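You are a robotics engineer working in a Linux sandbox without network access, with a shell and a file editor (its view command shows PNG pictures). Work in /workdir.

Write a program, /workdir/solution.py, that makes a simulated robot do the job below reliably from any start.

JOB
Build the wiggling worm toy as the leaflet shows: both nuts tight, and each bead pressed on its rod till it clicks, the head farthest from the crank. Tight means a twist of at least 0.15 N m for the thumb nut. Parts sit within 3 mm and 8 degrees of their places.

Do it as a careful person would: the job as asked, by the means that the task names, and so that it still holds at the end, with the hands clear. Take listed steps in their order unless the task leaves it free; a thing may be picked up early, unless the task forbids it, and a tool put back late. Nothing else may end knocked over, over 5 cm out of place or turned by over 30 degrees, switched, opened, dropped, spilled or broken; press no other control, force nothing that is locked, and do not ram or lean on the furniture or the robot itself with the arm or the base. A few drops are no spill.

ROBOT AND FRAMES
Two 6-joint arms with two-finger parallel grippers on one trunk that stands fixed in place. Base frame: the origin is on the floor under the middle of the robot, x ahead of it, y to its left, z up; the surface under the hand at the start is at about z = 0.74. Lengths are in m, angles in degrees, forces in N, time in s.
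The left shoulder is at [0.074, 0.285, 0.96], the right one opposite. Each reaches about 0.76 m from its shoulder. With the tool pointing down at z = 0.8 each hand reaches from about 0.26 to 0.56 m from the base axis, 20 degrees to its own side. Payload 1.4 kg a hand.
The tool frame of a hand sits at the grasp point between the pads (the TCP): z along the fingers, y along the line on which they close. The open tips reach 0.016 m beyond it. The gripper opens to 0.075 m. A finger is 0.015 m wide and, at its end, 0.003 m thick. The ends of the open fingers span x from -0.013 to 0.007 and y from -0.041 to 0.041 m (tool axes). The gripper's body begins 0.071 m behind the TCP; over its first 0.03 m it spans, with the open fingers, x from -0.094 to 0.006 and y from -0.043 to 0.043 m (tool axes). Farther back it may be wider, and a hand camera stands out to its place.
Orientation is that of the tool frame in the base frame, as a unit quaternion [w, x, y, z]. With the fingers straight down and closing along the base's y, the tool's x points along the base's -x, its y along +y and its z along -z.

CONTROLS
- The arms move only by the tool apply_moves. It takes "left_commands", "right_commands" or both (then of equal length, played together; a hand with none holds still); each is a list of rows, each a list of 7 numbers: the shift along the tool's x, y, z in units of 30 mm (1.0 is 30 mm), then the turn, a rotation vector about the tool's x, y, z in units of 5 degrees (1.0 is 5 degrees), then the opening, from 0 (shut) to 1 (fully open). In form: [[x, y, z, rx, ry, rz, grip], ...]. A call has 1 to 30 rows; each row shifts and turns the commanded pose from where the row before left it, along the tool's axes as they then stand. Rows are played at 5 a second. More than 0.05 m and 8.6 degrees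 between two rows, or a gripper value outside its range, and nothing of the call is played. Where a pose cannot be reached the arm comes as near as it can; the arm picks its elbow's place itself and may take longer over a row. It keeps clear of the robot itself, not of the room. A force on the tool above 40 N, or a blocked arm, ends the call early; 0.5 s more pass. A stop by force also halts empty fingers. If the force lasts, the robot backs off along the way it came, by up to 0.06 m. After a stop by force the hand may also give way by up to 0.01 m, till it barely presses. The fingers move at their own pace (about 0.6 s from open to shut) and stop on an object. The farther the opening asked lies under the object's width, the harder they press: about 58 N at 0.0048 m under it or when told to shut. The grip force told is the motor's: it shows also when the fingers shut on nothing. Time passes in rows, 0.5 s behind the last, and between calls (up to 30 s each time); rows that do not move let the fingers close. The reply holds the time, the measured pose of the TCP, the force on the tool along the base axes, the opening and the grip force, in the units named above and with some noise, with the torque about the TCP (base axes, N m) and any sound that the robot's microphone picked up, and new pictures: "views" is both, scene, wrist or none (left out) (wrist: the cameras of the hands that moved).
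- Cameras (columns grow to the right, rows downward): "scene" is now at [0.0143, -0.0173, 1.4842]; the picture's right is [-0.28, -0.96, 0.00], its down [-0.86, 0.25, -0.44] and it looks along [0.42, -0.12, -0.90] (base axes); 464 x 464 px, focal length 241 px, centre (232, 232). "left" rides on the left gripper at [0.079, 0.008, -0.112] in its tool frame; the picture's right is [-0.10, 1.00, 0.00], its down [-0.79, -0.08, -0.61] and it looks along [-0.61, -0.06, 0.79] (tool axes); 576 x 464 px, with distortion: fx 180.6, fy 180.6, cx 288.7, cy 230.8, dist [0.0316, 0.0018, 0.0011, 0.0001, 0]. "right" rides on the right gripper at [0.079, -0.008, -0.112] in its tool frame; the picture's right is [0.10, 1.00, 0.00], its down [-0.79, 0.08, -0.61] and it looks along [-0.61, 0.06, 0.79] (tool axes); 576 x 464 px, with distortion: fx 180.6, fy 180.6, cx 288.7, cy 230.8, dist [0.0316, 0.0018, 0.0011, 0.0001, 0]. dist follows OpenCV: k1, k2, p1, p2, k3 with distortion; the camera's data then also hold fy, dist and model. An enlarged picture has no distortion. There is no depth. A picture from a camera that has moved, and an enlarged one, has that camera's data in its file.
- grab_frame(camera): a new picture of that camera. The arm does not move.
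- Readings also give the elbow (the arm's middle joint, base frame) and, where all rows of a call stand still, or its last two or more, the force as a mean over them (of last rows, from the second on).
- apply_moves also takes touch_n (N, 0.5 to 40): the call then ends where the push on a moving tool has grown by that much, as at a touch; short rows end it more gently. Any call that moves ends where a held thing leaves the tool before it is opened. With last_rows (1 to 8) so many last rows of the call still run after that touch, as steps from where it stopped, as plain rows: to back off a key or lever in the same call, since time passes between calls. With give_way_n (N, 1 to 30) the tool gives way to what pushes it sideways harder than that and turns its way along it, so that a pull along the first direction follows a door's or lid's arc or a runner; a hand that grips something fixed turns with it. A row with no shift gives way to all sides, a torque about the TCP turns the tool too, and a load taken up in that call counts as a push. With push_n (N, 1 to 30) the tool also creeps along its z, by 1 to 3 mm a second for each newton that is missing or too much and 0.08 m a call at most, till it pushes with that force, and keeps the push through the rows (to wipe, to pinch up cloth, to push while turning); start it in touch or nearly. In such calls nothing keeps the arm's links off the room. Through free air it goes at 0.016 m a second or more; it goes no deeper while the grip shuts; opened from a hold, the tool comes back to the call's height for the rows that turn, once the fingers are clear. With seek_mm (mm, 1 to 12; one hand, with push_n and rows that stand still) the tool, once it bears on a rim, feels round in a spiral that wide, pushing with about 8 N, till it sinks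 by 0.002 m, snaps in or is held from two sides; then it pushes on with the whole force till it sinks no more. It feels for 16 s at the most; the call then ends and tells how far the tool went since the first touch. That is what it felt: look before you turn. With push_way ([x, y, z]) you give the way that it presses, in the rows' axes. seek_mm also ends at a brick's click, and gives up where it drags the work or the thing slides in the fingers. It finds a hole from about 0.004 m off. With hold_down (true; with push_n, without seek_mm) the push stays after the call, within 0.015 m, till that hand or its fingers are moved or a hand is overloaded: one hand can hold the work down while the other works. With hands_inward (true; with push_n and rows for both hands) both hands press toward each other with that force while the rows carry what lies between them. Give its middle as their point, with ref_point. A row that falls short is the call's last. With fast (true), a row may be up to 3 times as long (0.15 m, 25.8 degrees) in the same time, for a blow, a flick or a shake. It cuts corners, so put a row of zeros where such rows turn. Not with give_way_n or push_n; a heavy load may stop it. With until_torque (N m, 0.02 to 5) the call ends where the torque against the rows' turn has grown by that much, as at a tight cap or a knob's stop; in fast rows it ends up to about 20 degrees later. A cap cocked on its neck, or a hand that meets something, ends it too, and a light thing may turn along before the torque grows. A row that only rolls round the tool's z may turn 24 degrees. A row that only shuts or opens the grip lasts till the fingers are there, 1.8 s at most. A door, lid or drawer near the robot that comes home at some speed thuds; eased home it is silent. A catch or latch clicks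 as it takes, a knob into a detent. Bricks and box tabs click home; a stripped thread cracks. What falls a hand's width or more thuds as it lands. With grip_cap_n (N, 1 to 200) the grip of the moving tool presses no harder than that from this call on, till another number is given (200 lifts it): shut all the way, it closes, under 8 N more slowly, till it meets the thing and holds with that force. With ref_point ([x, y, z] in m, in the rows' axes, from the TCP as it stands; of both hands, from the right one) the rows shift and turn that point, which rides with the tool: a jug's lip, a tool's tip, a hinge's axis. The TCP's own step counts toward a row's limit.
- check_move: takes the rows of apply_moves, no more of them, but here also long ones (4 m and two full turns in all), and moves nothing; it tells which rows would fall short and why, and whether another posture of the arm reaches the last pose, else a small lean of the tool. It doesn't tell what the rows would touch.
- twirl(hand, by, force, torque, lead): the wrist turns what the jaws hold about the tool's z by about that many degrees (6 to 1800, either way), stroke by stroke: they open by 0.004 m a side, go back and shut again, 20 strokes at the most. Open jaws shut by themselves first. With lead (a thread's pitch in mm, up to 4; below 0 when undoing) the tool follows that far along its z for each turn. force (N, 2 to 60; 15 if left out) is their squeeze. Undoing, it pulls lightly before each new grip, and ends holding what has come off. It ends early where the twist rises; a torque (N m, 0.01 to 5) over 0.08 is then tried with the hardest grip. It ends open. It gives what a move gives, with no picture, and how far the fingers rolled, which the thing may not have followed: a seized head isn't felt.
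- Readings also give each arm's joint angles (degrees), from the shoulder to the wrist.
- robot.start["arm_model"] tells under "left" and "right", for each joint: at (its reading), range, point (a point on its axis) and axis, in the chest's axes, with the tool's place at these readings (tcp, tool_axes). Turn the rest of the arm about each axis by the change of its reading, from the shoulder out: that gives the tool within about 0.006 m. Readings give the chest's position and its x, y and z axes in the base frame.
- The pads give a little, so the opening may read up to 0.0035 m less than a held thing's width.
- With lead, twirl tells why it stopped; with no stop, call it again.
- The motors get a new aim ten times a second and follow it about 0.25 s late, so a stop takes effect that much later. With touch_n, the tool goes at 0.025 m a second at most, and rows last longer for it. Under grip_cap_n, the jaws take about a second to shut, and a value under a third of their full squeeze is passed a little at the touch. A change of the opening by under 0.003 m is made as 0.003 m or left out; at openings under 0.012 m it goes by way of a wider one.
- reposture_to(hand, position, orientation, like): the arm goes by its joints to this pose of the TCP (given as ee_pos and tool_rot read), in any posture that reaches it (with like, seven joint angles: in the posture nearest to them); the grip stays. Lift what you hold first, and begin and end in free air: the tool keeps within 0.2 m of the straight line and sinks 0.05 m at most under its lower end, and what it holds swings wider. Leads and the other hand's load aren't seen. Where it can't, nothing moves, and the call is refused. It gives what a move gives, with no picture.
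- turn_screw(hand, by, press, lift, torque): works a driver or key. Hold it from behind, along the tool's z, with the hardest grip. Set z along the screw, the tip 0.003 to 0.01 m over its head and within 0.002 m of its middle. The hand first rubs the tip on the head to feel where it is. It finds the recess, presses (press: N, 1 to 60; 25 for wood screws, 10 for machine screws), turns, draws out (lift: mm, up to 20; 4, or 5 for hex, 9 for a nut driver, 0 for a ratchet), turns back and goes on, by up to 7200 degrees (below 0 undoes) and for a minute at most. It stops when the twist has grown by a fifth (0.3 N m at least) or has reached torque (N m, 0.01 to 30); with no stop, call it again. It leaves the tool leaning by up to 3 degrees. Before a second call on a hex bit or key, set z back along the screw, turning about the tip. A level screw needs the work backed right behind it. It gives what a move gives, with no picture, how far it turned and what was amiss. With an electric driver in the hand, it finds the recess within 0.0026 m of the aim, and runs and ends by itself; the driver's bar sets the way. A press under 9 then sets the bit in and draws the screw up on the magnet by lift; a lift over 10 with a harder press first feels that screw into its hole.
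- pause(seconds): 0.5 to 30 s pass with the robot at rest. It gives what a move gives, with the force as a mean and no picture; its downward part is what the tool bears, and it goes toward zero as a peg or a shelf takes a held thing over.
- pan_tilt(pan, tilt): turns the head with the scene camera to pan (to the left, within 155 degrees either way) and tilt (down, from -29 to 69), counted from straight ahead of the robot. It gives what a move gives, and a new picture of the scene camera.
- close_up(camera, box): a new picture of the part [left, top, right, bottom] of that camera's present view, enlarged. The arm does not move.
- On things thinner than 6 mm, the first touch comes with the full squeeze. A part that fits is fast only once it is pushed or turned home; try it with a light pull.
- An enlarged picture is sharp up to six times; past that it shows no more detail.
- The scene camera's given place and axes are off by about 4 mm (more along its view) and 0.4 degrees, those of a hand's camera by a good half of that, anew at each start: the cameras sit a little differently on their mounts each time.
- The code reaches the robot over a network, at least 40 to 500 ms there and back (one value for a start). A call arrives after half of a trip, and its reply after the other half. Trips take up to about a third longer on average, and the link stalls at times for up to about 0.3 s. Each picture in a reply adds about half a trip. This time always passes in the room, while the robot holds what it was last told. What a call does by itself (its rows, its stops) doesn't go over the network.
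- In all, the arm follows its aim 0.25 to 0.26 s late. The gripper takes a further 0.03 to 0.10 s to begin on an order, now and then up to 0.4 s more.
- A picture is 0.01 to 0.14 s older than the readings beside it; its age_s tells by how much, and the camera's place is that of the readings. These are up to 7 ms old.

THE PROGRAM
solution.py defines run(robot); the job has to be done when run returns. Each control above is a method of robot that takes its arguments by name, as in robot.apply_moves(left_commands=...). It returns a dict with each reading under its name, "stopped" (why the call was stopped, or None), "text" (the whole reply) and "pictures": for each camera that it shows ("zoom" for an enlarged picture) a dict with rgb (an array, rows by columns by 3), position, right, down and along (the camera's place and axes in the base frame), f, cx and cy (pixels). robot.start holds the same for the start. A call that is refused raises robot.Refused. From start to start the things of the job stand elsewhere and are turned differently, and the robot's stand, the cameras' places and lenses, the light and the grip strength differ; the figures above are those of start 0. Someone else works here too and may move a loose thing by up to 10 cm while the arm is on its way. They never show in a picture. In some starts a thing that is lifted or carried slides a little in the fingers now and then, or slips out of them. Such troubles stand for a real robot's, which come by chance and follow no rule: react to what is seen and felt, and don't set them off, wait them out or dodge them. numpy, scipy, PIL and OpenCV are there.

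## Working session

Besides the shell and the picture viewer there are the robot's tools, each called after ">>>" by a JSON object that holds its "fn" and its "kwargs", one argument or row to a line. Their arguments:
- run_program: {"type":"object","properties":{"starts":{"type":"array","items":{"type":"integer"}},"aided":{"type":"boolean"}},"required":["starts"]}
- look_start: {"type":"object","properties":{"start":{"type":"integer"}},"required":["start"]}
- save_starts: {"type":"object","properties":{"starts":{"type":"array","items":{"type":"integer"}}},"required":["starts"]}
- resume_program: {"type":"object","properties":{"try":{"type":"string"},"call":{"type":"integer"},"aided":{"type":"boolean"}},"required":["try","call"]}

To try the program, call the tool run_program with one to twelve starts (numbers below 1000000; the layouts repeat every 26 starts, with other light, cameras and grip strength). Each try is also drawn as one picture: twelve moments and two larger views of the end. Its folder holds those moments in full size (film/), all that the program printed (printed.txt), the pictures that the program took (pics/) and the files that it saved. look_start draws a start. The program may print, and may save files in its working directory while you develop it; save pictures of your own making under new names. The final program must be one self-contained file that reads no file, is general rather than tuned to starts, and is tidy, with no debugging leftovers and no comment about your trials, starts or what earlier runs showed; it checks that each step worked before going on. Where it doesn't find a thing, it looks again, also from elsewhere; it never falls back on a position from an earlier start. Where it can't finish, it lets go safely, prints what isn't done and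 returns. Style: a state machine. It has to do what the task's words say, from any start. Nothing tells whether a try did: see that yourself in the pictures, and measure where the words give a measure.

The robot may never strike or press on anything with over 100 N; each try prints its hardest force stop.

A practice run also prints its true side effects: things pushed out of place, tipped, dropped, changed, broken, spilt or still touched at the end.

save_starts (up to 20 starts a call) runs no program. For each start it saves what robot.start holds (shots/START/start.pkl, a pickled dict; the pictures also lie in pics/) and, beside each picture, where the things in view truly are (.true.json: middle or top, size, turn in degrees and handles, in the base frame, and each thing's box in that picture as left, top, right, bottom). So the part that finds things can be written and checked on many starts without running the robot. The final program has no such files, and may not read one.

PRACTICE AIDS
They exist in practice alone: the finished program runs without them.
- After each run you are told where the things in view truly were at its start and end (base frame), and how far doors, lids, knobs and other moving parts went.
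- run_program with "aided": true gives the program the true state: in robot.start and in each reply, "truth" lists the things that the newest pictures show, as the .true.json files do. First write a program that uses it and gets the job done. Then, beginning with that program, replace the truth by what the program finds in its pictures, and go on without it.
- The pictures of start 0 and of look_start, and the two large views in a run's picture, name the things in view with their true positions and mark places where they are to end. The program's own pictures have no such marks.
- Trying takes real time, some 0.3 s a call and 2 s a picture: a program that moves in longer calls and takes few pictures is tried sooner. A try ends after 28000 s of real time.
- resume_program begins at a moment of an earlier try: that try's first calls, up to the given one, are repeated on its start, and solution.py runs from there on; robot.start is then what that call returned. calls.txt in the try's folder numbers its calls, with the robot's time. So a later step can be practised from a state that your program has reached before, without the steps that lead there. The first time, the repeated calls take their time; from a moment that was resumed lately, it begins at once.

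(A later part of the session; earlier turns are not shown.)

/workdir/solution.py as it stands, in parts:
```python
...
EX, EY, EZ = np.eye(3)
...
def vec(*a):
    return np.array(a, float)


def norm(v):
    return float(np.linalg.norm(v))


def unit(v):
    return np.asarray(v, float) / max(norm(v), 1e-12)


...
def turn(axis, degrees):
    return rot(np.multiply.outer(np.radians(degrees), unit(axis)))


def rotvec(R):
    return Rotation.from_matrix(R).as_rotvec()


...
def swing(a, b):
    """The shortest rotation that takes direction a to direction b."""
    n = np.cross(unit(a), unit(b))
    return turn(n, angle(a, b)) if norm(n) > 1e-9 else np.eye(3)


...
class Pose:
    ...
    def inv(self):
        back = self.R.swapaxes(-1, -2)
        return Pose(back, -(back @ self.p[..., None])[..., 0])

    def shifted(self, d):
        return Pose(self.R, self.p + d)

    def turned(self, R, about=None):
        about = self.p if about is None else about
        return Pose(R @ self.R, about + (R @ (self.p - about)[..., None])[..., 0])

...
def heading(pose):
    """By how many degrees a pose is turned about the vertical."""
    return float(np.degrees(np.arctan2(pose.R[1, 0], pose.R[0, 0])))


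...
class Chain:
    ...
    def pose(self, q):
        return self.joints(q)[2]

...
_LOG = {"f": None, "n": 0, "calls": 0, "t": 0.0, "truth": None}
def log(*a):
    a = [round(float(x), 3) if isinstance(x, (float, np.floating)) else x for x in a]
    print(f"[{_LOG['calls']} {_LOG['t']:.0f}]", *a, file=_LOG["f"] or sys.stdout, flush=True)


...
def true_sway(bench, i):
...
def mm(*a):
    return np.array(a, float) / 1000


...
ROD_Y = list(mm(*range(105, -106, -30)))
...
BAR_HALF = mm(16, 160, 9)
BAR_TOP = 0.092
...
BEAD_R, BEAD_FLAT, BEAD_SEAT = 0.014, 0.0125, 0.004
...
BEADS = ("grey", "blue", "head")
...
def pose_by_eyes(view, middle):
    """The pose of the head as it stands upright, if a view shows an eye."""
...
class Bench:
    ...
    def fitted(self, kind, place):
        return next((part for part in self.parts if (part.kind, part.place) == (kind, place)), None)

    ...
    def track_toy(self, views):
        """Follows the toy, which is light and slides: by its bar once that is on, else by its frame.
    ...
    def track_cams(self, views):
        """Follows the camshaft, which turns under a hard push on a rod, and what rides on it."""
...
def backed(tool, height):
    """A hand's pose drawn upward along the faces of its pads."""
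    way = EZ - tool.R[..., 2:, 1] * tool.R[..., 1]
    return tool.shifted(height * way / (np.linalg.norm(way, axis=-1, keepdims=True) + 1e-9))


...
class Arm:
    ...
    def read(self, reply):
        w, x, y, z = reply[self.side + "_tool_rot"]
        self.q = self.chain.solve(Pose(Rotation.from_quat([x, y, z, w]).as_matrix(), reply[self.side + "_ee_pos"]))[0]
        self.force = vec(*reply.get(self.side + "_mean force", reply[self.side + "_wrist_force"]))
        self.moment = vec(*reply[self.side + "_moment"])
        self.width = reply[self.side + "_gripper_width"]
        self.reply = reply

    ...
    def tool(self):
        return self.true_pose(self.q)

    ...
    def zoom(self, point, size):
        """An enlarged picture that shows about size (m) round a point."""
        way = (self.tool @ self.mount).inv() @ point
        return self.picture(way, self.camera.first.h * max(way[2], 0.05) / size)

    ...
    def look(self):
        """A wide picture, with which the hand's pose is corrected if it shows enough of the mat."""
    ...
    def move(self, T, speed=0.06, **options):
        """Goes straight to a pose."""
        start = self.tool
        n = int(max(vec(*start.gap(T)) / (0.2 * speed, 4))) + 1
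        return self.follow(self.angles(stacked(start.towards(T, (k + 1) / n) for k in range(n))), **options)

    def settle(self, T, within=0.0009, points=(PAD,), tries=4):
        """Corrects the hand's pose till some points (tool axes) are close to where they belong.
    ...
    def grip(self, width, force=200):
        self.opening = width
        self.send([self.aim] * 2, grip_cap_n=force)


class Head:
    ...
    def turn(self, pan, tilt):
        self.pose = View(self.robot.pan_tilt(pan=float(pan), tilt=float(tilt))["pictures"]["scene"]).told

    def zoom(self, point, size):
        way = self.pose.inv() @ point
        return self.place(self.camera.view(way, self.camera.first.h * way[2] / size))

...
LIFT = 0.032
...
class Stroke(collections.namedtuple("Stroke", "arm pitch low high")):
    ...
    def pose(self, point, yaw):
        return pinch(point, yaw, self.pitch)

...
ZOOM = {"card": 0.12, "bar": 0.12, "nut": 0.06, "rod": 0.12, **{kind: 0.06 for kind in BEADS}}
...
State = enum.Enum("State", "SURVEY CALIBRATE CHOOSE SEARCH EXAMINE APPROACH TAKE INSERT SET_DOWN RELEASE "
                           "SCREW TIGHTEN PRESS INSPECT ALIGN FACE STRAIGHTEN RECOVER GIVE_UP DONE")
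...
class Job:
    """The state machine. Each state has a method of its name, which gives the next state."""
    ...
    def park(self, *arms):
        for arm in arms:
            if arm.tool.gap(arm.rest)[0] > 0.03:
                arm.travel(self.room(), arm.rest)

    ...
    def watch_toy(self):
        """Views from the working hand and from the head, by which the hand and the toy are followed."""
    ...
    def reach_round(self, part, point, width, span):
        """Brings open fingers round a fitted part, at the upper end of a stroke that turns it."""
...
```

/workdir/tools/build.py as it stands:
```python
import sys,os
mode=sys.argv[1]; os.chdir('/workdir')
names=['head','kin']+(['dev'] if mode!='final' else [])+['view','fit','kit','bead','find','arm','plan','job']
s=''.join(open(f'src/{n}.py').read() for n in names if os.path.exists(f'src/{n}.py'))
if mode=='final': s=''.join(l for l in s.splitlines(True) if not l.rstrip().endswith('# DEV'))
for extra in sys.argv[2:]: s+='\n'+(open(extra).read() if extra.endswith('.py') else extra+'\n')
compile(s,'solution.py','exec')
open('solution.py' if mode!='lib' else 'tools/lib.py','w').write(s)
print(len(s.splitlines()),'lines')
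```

View /workdir/start0/pics/000_scene.png

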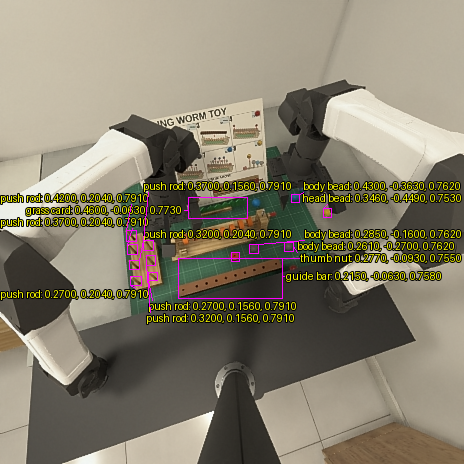

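```bash
cd /workdir; cat src/bead.py; sed -n 1,60p src/kit.py; grep -n "def pinch" -A6 src/plan.py; grep -n "def swing" -A8 src/kin.py; grep -n "def turned" -A6 src/kin.py; grep -n "def true_sway" -A16 src/dev.py
```

```text
# ---------------------------------------------------------------- which way a bead lies
# A bead's hole opens along its -z, and the head looks along its -x. Rings on a bead: how far out, and radius.
BORE, MOUTH, PUPIL, WHITE = mm(11.15, 4.25), mm(12.4, 5.48), mm(15.05, 1.62), mm(14.43, 3.88)
EYES = np.array([turn(EZ, side) @ turn(EY, 18.2) @ -EX for side in (20.9, -20.9)])


def spread_ways(n):
    """Directions spread evenly all round."""
    z, a = np.linspace(-1, 1, n + 2)[1:-1], np.arange(n) * np.pi * (3 - np.sqrt(5))
    return np.c_[np.sqrt(1 - z * z) * np.cos(a), np.sqrt(1 - z * z) * np.sin(a), z]


def shown(view, middle, ways, least):
    """Which directions from a bead's middle face the camera by a least cosine, with no finger in between."""
    free = view.sample(view.project(middle + BEAD_R * ways), view.blocked) < 0.5
    return free & (ways @ unit(view.pose.p - middle) > least)


def on_rings(view, image, middle, ways, out, radius):
    """Samples of an image on a ring round each of many directions from a bead's middle."""
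    u = np.cross(ways, EZ)
    u /= np.linalg.norm(u, axis=1, keepdims=True)
    a = np.arange(12)[:, None] * np.pi / 6
    spokes = u[:, None] * np.cos(a) + np.cross(ways, u)[:, None] * np.sin(a)
    return view.sample(view.project(middle + out * ways[:, None] + radius * spokes), image)


def fit_marks(view, guess, ways, rings, least):
    """A bead's pose from rings round some of its own directions, or None where the view doesn't bear them out."""
    rows = np.vstack([ring(out * way, way, radius, 20) for way in ways for out, radius in rings])

    def shape(x, _):
        return placed(guess.turned(rot(x)), rows), np.repeat(shown(view, guess.p, ways @ guess.R.T, 0.28), 40)

    fit = Fit([view], shape, 0 * EZ, [0.08] * 3, mm(1.2, 0.8, 0.5, 0.4))
    log("   marks", np.degrees(fit.x), fit.share, fit.count)  # DEV
    return guess.turned(rot(fit.x)) if fit.share > least else None


def darkest_spot(view, middle):
    """How much darker than round it the spot of a bead is that looks most like its hole, and its direction."""
    ways, tone = spread_ways(3000), np.log(view.img.sum(2) + 20)
    around, within = (on_rings(view, tone, middle, ways, *size) for size in (mm(12, 7.2), mm(11.5, 3)))
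    darker = np.sort(around - within, 1)[:, 2] * shown(view, middle, ways, 0.3)
    return darker.max(), ways[np.argmax(darker)]


def pose_by_hole(view, middle):
    """A bead's pose, if a view shows its hole."""
    darker, way = darkest_spot(view, middle)
    log("   hole", darker)  # DEV
    return fit_marks(view, Pose(swing(-EZ, way), middle), -EZ[None], (BORE, MOUTH), 0.41) if darker > 0.15 else None


def pose_by_eyes(view, middle):
    """The pose of the head as it stands upright, if a view shows an eye."""
    spins = np.array([turn(EZ, yaw) @ turn(EY, nod) for yaw in range(0, 360, 2) for nod in (-6, -3, 0, 3, 6)])
    votes = np.zeros(len(spins))
    for ways in (spins @ eye for eye in EYES):
        pupil = on_rings(view, view.val, middle, ways, PUPIL[0], 0.0006).mean(1)
        white, tint = (on_rings(view, image, middle, ways, WHITE[0], 0.0028) for image in (view.val, view.sat))
        likeness = np.mean(tint < 0.5, 1) * np.clip(1.2 - pupil / (np.median(white, 1) + 0.01), 0, 1)
        votes += shown(view, middle, ways, 0.35) * (likeness - 0.3)
    log("   eyes", votes.max())  # DEV
    if votes.max() < 0.35:
        return None
    return fit_marks(view, Pose(spins[np.argmax(votes)], middle), EYES, (PUPIL, WHITE), 0.55)


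# ---------------------------------------------------------------- the kit
# The toy's axes: origin on the mat under the camshaft's middle, x from the card's slots to the back,
# y away from the crank, z up.
def mm(*a):
    return np.array(a, float) / 1000


def mirrored(lo, hi):
    return [(lo, hi), (vec(lo[0], -hi[1], lo[2]), vec(hi[0], -lo[1], hi[2]))]


BASE = (mm(-45, -162, 0), mm(40, 162, 14))
POSTS = mirrored(mm(-24, 134, 14), mm(24, 158, 73.8))
SLOTS = mirrored(mm(-39, 110, 14), mm(-25, 133, 35.7))
ROD_Y = list(mm(*range(105, -106, -30)))
SHAFT_Z, CAM_R, CAM_HALF, CAM_THROW = 0.044, 0.016, 0.007, 0.006
CAMSHAFT = [(mm(-20, -112, 32), mm(20, 112, 54)), (mm(-12, -112, 24), mm(12, 112, 64))]
CRANK = [(mm(-7, -171, -8), mm(7, -158, 25)), (mm(-6, -191, 12), mm(6, -171, 24))]  # from the shaft's middle
RACK = (mm(-107, 203, 0), mm(77, 283, 22))
RACK_HOLES = [mm(x, y, 0) for x in (-90, -40, 10, 60) for y in (219, 267)]
HOLDER = (mm(91, -70, 0), mm(109, 70, 14))
MAT = (mm(-195.4, -332.4, -30), mm(290, 307.6, 0))
TABLE = (mm(-225, -620, -60), mm(450, 600, -9))
LEAFLET = (Pose(turn(EY, 30), mm(129, -12.4, 0)), mm(0, -211, -30), mm(50, 211, 310))
TRUNK = [(mm(-150, -440, 813), mm(167, 440, 852))] + mirrored(mm(0, 245, 850), mm(115, 355, 1000))  # base frame
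STUDS = mirrored(mm(-3, 143, 74), mm(3, 149, 107))
STUD_Y, STUD_TOP = (0.146, -0.146), 0.107
BAR_HALF = mm(16, 160, 9)
BAR_TOP = 0.092
CARD_START, CARD_HOME = mm(100, 0, 3), mm(-32, 0, 14)
CARD_HEIGHT, TOOTH = 0.043, 0.0252
CARD_PLAY = 7  # degrees by which the card can lean in its holder
NUT_R, NUT_HALF, LEAD = 0.013, 0.0065, 0.001
ROD_R, ROD_HALF = 0.004, 0.0425
BEAD_R, BEAD_FLAT, BEAD_SEAT = 0.014, 0.0125, 0.004
BEAD_RESTS = (0, 80, 116)  # tilts at which a bead lies still
BEADS = ("grey", "blue", "head")
ROUND_KINDS = ("nut",) + BEADS
STEPS = ([("card", 0), ("bar", 0), ("nut", 0), ("nut", 1)] + [("rod", i) for i in range(7, -1, -1)]
         + [("grey", i) for i in (1, 3, 5, 7)] + [("blue", i) for i in (2, 4, 6)] + [("head", 0)])
THICKNESS = {"card": 0.003, "bar": 0.018, "nut": 0.025, "rod": 2 * ROD_R, **{kind: 2 * BEAD_R for kind in BEADS}}
FRAME_BOXES = [BASE] + POSTS + SLOTS
TOY_BOXES = FRAME_BOXES + CAMSHAFT


def cam_middles(phase):
    a = np.radians(phase + 60 * np.arange(8))
    return np.c_[CAM_THROW * np.sin(a), ROD_Y, SHAFT_Z + CAM_THROW * np.cos(a)]


def hue_test(low, high, sat, val=0.1):
    return lambda v: ((v.hue - low) % 360 < high - low) & (v.sat > sat) & (v.val > val)


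COLOURS = {
    "cam": hue_test(12, 32, 0.68, 0.15),
    "nut": hue_test(-20, 11, 0.38),
    "bar": hue_test(5, 36, 0.3, 0.08),
118:def pinch(point, yaw, pitch, pad=PAD):
119-    """Pose of a hand whose pads are at a point."""
120-    return Pose(tool_axes(yaw, pitch), point) @ Pose(None, -pad)
121-
122-
123-class Stroke(collections.namedtuple("Stroke", "arm pitch low high")):
124-    """The yaws between which an arm can turn something about the vertical."""
43:def swing(a, b):
44-    """The shortest rotation that takes direction a to direction b."""
45-    n = np.cross(unit(a), unit(b))
46-    return turn(n, angle(a, b)) if norm(n) > 1e-9 else np.eye(3)
47-
48-
49-def wrap(degrees, period=360.0):
50-    return (degrees + period / 2) % period - period / 2
51-
77:    def turned(self, R, about=None):
78-        about = self.p if about is None else about
79-        return Pose(R @ self.R, about + (R @ (self.p - about)[..., None])[..., 0])
80-
81-    def towards(self, other, s):
82-        return Pose(rot(s * rotvec(other.R @ self.R.T)) @ self.R, self.p + s * (other.p - self.p))
83-
81:def true_sway(bench, i):
82-    T = _LOG["truth"] or []
83-    bar = next((t for t in T if t["name"] == "guide bar"), None)
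84-    if not bar:
85-        return ""
86-    off = np.array(bar["centre"]) - bench.home("bar", 0)[0].p
87-    axis = bench.home("rod", i)[0].p + off
88-    near = [t for t in T if norm((np.array(t["centre"]) - axis)[:2]) < 0.012 and t is not bar]
89-    return " ".join(f"{t['name'][-4:]} {((np.array(t['centre']) - axis)[:2] * 1e3).round(1)} t{t.get('tilt')}" for t in near)
90-
91-
92-RESUME, ONLY, STOP_AT = None, None, None
93-
94-
95-def _module():
96-    import types
97-    m = types.ModuleType(__name__)
```

```bash
cd /workdir; sed -n 1,60p runs/035_start127/log.txt | cut -c1-150 | grep -v "toy bar\|look right"; ls runs/035_start127 runs/035_start127/pics | head -30; grep -n "def home" -A24 src/find.py; grep -n "def fit" -A26 src/find.py
```

```text
[1139 0] CHOOSE []
[1139 0] INSPECT 
[1142 1689]    cams -2.483 0.883 68 [0.96]
[1142 1689]   X frame [ 0.03 -0.02  0.  ] 0.322 0.782
[1142 1689]    sway 0 [3.95 0.26] 0.806 54  rod [1.7 0.1] t3 bead [3.7 0.1] t3
[1142 1689]    sway 1 [ 4.31 -0.05] 0.85 91  rod [ 1.6 -1. ] t3
[1142 1689]    sway 2 [-0.34 -1.93] 0.806 116  rod [-0.4 -1. ] t2 bead [-0.4 -2. ] t2
[1142 1689]    sway 3 [ 2.51 -0.24] 0.882 120  rod [0.5 0. ] t2 bead [2.5 0. ] t2
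[1142 1689]    sway 4 [ 2.8 -0.1] 0.882 127  rod [ 0.5 -0. ] t3
[1142 1689]    sway 5 [ 3.97 -0.  ] 0.951 137  rod [ 1.4 -0. ] t3 bead [ 4.4 -0. ] t3
[1142 1689]    sway 6 [ 3.74 -0.31] 0.972 70  rod [ 1.4 -0. ] t3
[1142 1689]    sway 7 [-0.32 -3.85] 0.931 67  rod [-0.7 -2.1] t3
[1142 1689]    stroke right (28, 60, 80)
[1147 1698]    sway 0 [3.4  0.68] 0.928 90  rod [1.5 0.1] t3 bead [3.5 0.1] t3
[1150 1705]    held 26.6 6.2 [-0.14 -0.42  1.35]
[1153 1705]    sway 0 [4.01 2.57] 0.97 32  rod [1.5 0.1] t3 bead [3.5 0.1] t3
[1157 1708]    sway 0 [2.78 0.71] 0.97 32  rod [ 0.5 -0.9] t2 bead [ 2.5 -0.9] t2
[1161 1711]    sway 0 [1.88 0.84] 0.971 33  rod [ 0.5 -0.9] t2 bead [ 1.5 -0.9] t2
[1165 1714]    sway 0 [0.6  0.28] 1.0 34  rod [-0.5 -0.9] t1 bead [-0.5 -1.9] t1
[1169 1717]    sway 0 [-0.04  0.05] 0.971 34  rod [-0.5 -0.9] t2 bead [-1.5 -2.9] t2
[1171 1721]    opened
[1174 1721]    sway 0 [ 1.98 -1.97] 0.962 51  rod [ 0.6 -0.9] t3 bead [ 1.6 -2.9] t3
[1176 1726]    held 26.6 6.5 [-5.18 -2.79 -0.76]
[1179 1726]    sway 0 [-3.12  1.23] 0.872 41  rod [-1.5  0.1] t3 bead [-3.5  0.1] t3
[1180 1728]    opened
[1183 1728]    sway 0 [-3.03  3.33] 0.967 58  rod [-1.5  1.1] t4 bead [-3.5  2.1] t4
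[1186 1735]    held 26.6 6.6 [ 0.53  0.71 -0.57]
[1189 1735]    sway 0 [-0.78  3.57] 0.919 34  rod [-0.5  1.1] t3 bead [-1.5  3.1] t3
[1193 1737]    sway 0 [-0.68  3.34] 0.944 34  rod [-0.5  1.1] t3 bead [-1.5  2.1] t3
[1197 1740]    sway 0 [-0.24  1.85] 0.971 34  rod [-0.5  0.1] t2 bead [-0.5  1.1] t2
[1201 1744]    sway 0 [-0.03  0.77] 0.971 33  rod [ 0.5 -0.9] t1 bead [-0.5  0.1] t1
runs/035_start127:
calls.txt
ck
dbg
film.png
log.txt
printed.txt
solution.py
95:    def home(self, kind, place, short=0.0):
96-        """Where a part belongs, or so far short of that, and how much higher it first meets what takes it."""
97-        if kind in BEADS:
98-            top = self.fitted("rod", place).pose @ (ROD_HALF * EZ)
99-            return Pose(self.toy.R, top - BEAD_SEAT * EZ), BEAD_FLAT + BEAD_SEAT
100-        if kind == "rod":
101-            x, y, z = cam_middles(self.phase)[place]
102-            z += np.sqrt(CAM_R ** 2 - max(abs(x) - 0.003, 0) ** 2)
103-            point, entry = vec(0, y, z + ROD_HALF), BAR_TOP - z
104-        elif kind == "nut":
105-            point, entry = vec(0, STUD_Y[place], BAR_TOP + NUT_HALF), STUD_TOP - BAR_TOP
106-        elif kind == "bar":
107-            point, entry = (BAR_TOP - BAR_HALF[2]) * EZ, STUD_TOP - POSTS[0][1][2]
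108-        else:
109-            point, entry = CARD_HOME, SLOTS[0][1][2] - CARD_HOME[2]
110-        return self.toy @ Pose(None, point + short * EZ), entry - short
111-
112-    def is_home(self, part, proud=0.0):
113-        """Whether a fitted part is at its place, or stands at most so far proud of it. A bead sways with its rod."""
114-        off = self.home(part.kind, part.place)[0].inv() @ part.pose
115-        log("   placed", part.kind, part.place, off.p * 1e3, angle(off.R[:, 2], EZ))  # DEV
116-        aside = 0.008 if part.kind in BEADS else 0.0035
117-        return norm(off.p[:2]) < aside and -0.0035 < off.p[2] < proud + 0.0035 and angle(off.R[:, 2], EZ) < 8
118-
119-    def floor_under(self, point, inset=0.0):
77:    def fitted(self, kind, place):
78-        return next((part for part in self.parts if (part.kind, part.place) == (kind, place)), None)
79-
80-    def loose(self, kind):
81-        return [part for part in self.parts if part.kind == kind and part.place is None]
82-
83-    def missing(self):
84-        """The kinds of which fewer parts are known than the toy needs."""
85-        return list(collections.Counter(kind for kind, _ in STEPS) - collections.Counter(part.kind for part in self.parts))
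86-
87-    def is_level(self, point):
88-        """Whether a bead at a point is clear of the mat's edge."""
89-        return self.floor_under(point, 0.005) == self.floor_under(point, -0.0145)
90-
91-    def is_ready(self, part):
92-        """Whether a loose part can go straight to its place. A bead has to stand on its flat, on level ground."""
93-        return part.kind not in BEADS or (self.is_level(part.pose.p) and part.pose.R[2, 2] > 0.99 and not part.maybe_tipped)
94-
95-    def home(self, kind, place, short=0.0):
96-        """Where a part belongs, or so far short of that, and how much higher it first meets what takes it."""
97-        if kind in BEADS:
98-            top = self.fitted("rod", place).pose @ (ROD_HALF * EZ)
99-            return Pose(self.toy.R, top - BEAD_SEAT * EZ), BEAD_FLAT + BEAD_SEAT
100-        if kind == "rod":
101-            x, y, z = cam_middles(self.phase)[place]
102-            z += np.sqrt(CAM_R ** 2 - max(abs(x) - 0.003, 0) ** 2)
103-            point, entry = vec(0, y, z + ROD_HALF), BAR_TOP - z
--
150:    def fit(self, views, kind, pose, reaches, shift=0.004, tilt=4.0, axes=np.eye(3), pivot=None):
151-        """Pose of a part near a guess, which is good to shift (m) and tilt (degrees) along each of the axes."""
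152-        sigma = np.r_[np.broadcast_to(shift, 3), np.radians(np.broadcast_to(tilt, 3)) * (kind not in BEADS), kind in SWELL]
153-        free = np.eye(7)[:, sigma > 0]
154-
155-        def at(x):
156-            return pose.turned(rot(axes @ free[3:6] @ x), pivot).shifted(axes @ free[:3] @ x)
157-
158-        def shape(x, view):
159-            now = at(x)
160-            rows, seen = OUTLINES[kind](now.inv() @ view.pose.p)
161-            return placed(now, rows * np.r_[1 + SWELL.get(kind, 0 * EZ) * (free[6] @ x), 1, 1, 1]), seen
162-
163-        def sight(x, view, points):
164-            return self.in_sight(view, points, Part(kind, at(x)))
165-
166-        def colour(view):
167-            return COLOURS[kind](view) | (kind in BEADS and COLOURS["grey"](view) | (view.val < 0.14))
168-
169-        fit = Fit(views, shape, np.zeros(free.shape[1]), sigma @ free, reaches, colour if kind in COLOURS else None, sight)
170-        fit.pose = at(fit.x)
171-        return fit
172-
173-    def shows(self, view, part):
174-        """Whether a view would show most of a part."""
175-        points = part.pose @ part.balls()[:, :3] + 0.004 * EZ
176-        return np.mean(self.in_sight(view, points, part) & view.inside(view.project(points), 10)) > 0.5
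--
203:        def fit_from(toy, reaches):
204-            return self.fit(views, kind, toy @ on_toy, reaches, mm(4, 4, 0), (0, 0, 1.5))
205-
206-        fit = fit_from(self.toy, FINE)
207-        for span in (15, 40, 100):
208-            if fit.share < (0.56 if span == 15 else 0.45):
209-                guesses = [self.toy, *self.seek(views, "frame", self.toy, mm(span, span, 0), (0, 0, min(0.4 * span, 30)))]
210-                other = max((fit_from(guess, WIDE) for guess in guesses), key=lambda f: f.share)
211-                fit = other if other.share > fit.share + 0.05 else fit
212-        log("   toy", kind, (pose.inv() @ fit.pose).p[:2] * 1e3, np.degrees(rotvec(pose.R.T @ fit.pose.R)[2]), fit.share, fit.count)  # DEV
213-        dbg("toy", views, fit, toy=self.toy, pose=fit.pose)  # DEV
214-        if fit.share > (0.34 if self.fitted("rod", 0) else 0.4) and fit.count > 40:
215-            self.move_toy(fit.pose @ on_toy.inv())
216-            return True
217-        return False
218-
219-    def track_cams(self, views):
220-        """Follows the camshaft, which turns under a hard push on a rod, and what rides on it."""
221-        def shape(x, view):
222-            eye = self.toy.inv() @ view.pose.p
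223-            rows = np.vstack([flanks(c - CAM_HALF * EY, c + CAM_HALF * EY, CAM_R, eye, 6) for c in cam_middles(x[0])])
224-            return placed(self.toy, rows), np.ones(len(rows), bool)
225-
226-        def sight(_, view, points):
227-            return self.in_sight(view, points, boxes=FRAME_BOXES)
228-
229-        fit = max((Fit(views, shape, [self.phase + d], [20], FINE, COLOURS["cam"], sight) for d in range(0, 360, 40)),ls: cannot access 'runs/035_start127/pics': No such file or directory
```

```bash
cd /workdir; cat > exp/e36.py <<'EOF'


def _swing_bead(self, bead, target_of, tilt_of, force, variant):
    """target_of(sway) -> where the bead is led; tilt_of(sway) -> where the rod's line is to point (at the bead's height)"""
    bench, width = self.bench, 2 * BEAD_R + 0.012
    self.part = bead
    self.reach_round(bead, bead.pose.p, width, 0)
    arm, yaw = self.arm, (self.stroke.low + self.stroke.high) / 2

    def measured():
        return bench.sway(self.watch_toy()[1:] + [arm.zoom(bead.pose.p, ZOOM[bead.kind])], bead)

    sway = measured()
    axis = bead.pose.p - sway
    hole = bench.toy @ vec(0, ROD_Y[bead.place], BAR_TOP - BAR_HALF[2])
    at = self.stroke.pose(bead.pose.p, yaw)
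    if variant == "D":
        at = at.shifted(((target_of(sway) - sway) @ at.R[:, 1]) * at.R[:, 1])
    arm.settle(at, 0.002, tries=1)
    arm.look()
    miss = arm.settle(at, 0.0006, tries=4)
    arm.grip(0, force)
    grasp = (arm.tool.inv() @ bead.pose.p) * (1, 0, 1)
    held = arm.tool @ grasp
    R = swing(held - hole, axis + tilt_of(sway) - hole) if variant != "D" else np.eye(3)
    goal = arm.tool.turned(R, held).shifted((axis + target_of(sway) - held) * (1, 1, 0) + 0.0008 * EZ)
    start = arm.tool
    extra = 0 * EZ
    for k in range(3):
        arm.move(goal.shifted(extra), 0.006, free=False)
        if k == 0:
            arm.look()
        off = goal @ grasp - arm.tool @ grasp
        log("   led", off * 1e3, np.degrees(rotvec(arm.tool.R @ goal.R.T)), "w", arm.width * 1e3, arm.reply[arm.side + "_gripper_force"], true_sway(bench, bead.place))
        if norm(off[:2]) < 0.0008 or variant == "P":
            break
        extra = extra + 0.7 * off * (1, 1, 0)
    last = arm.tool
    arm.grip(width)
    jump = (arm.tool @ grasp - last @ grasp) * 1e3
    arm.move(backed(arm.tool, LIFT))
    after = measured()
    log("  T", variant, bead.place, "from", sway[:2] * 1e3, "miss", miss * 1e3, "at", (last @ grasp - axis) * 1e3, "jump", jump, "to", after[:2] * 1e3, "=", norm(after) * 1e3)


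def _all(self, tag):
    bench = self.bench
    self.park(*self.arms)
    views = [self.head.zoom(bench.toy @ mm(0, y, 90), 0.24) for y in (-70, 70)]
    bench.track_toy(views)
    bench.track_cams(views)
    beads = sorted((p for p in bench.parts if p.kind in BEADS), key=lambda p: p.place)
    s = [bench.sway(views, p) for p in beads]
    face = pose_by_eyes(views[1], bench.fitted("head", 0).pose.p)
    zs = [(p.place, round((t["centre"][2] - p.pose.p[2]) * 1e3, 2)) for t in _LOG["truth"] or [] for p in beads if "bead" in t["name"] and norm(np.array(t["centre"]) - p.pose.p) < 0.01]
    log("  ALL", tag, vec(*(norm(x) * 1e3 for x in s)), "phase", bench.phase, "face", face and heading(bench.toy.inv() @ face), "toy", (bench.site.inv() @ bench.toy).p * 1e3, zs)
    return beads


def _inspect(self):
    import os, time
    rng = np.random.default_rng(int(time.time()) % 1000 + os.getpid())
    variants = {"A": (lambda s: 0 * s, lambda s: 0 * s, 10),
                "B": (lambda s: -0.0015 * unit(s), lambda s: -0.0003 * unit(s), 6),
                "C": (lambda s: 0.0013 * unit(s), lambda s: -0.0005 * unit(s), 10),
                "D": (lambda s: -0.0015 * unit(s), None, 2)}
    for k, name in enumerate("ABCD"):
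        beads = _all(self, "start")
        if k:
            for p in beads:
                way = turn(EZ, rng.choice([0, 180]) + rng.uniform(-70, 70)) @ EX * 0.0045
                _swing_bead(self, p, lambda s: way, lambda s: way, 6, "P")
            _all(self, "perturbed")
        for p in beads:
            _swing_bead(self, p, *variants[name], name)
        _all(self, name)
    return State.DONE


Job.inspect = _inspect
EOF
python3 tools/build.py dev exp/e36.py 'RESUME=("034_start127",1139)' && python3 -c "import ast;ast.parse(open('solution.py').read())"
```

```text
2696 lines
```

>>> {"fn": "resume_program", "kwargs": {
  "try": "034_start127",
  "call": 1139,
  "aided": true
}}

```text
start 127: the program ran to its end; ended at 2824 s after 992 calls; force stops 0; side effects: none; picture: runs/036_start127/film.png
truly, at the start (base frame, m): guide bar middle [0.315, -0.113, 0.758], turned -90.0 degrees; grass card middle [0.56, -0.113, 0.773], turned -90.0 degrees; push rod middle [0.37, 0.154, 0.791], turned -90.0 degrees; push rod middle [0.42, 0.154, 0.791], turned -90.0 degrees; push rod middle [0.47, 0.154, 0.791], turned -90.0 degrees; push rod middle [0.52, 0.154, 0.791], turned -90.0 degrees; push rod middle [0.37, 0.106, 0.791], turned -90.0 degrees; push rod middle [0.42, 0.106, 0.791], turned -90.0 degrees; push rod middle [0.47, 0.106, 0.791], turned -90.0 degrees; push rod middle [0.52, 0.106, 0.791], turned -90.0 degrees; thumb nut middle [0.367, -0.104, 0.755], turned 6.0 degrees; thumb nut middle [0.269, -0.141, 0.755], turned 169.0 degrees; head bead middle [0.345, -0.434, 0.762], turned 122.0 degrees; body bead middle [0.436, -0.33, 0.762], turned -138.0 degrees; body bead middle [0.494, -0.418, 0.762], turned 50.0 degrees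; body bead middle [0.279, -0.319, 0.762], turned -153.0 degrees
truly, at the end (base frame, m): guide bar middle [0.451, -0.109, 0.832], turned -92.0 degrees; grass card middle [0.419, -0.109, 0.784], turned -91.0 degrees; push rod middle [0.449, -0.153, 0.854], turned -137.0 degrees; push rod middle [0.452, -0.124, 0.848], turned -115.0 degrees; push rod middle [0.454, -0.065, 0.848], turned -107.0 degrees; push rod middle [0.452, -0.094, 0.845], turned -119.0 degrees; push rod middle [0.448, -0.213, 0.854], turned -137.0 degrees; push rod middle [0.448, -0.184, 0.857], turned -108.0 degrees; push rod middle [0.453, -0.035, 0.855], turned -107.0 degrees; push rod middle [0.453, -0.006, 0.857], turned -107.0 degrees; thumb nut middle [0.455, 0.037, 0.847], turned 2.0 degrees; thumb nut middle [0.448, -0.255, 0.847], turned 97.0 degrees; head bead middle [0.45, -0.008, 0.897], turned -142.0 degrees; body bead middle [0.446, -0.151, 0.893], turned -26.0 degrees; body bead middle [0.456, -0.067, 0.888], turned 145.0 degrees; body bead middle [0.453, -0.094, 0.885], turned -30.0 degrees
```

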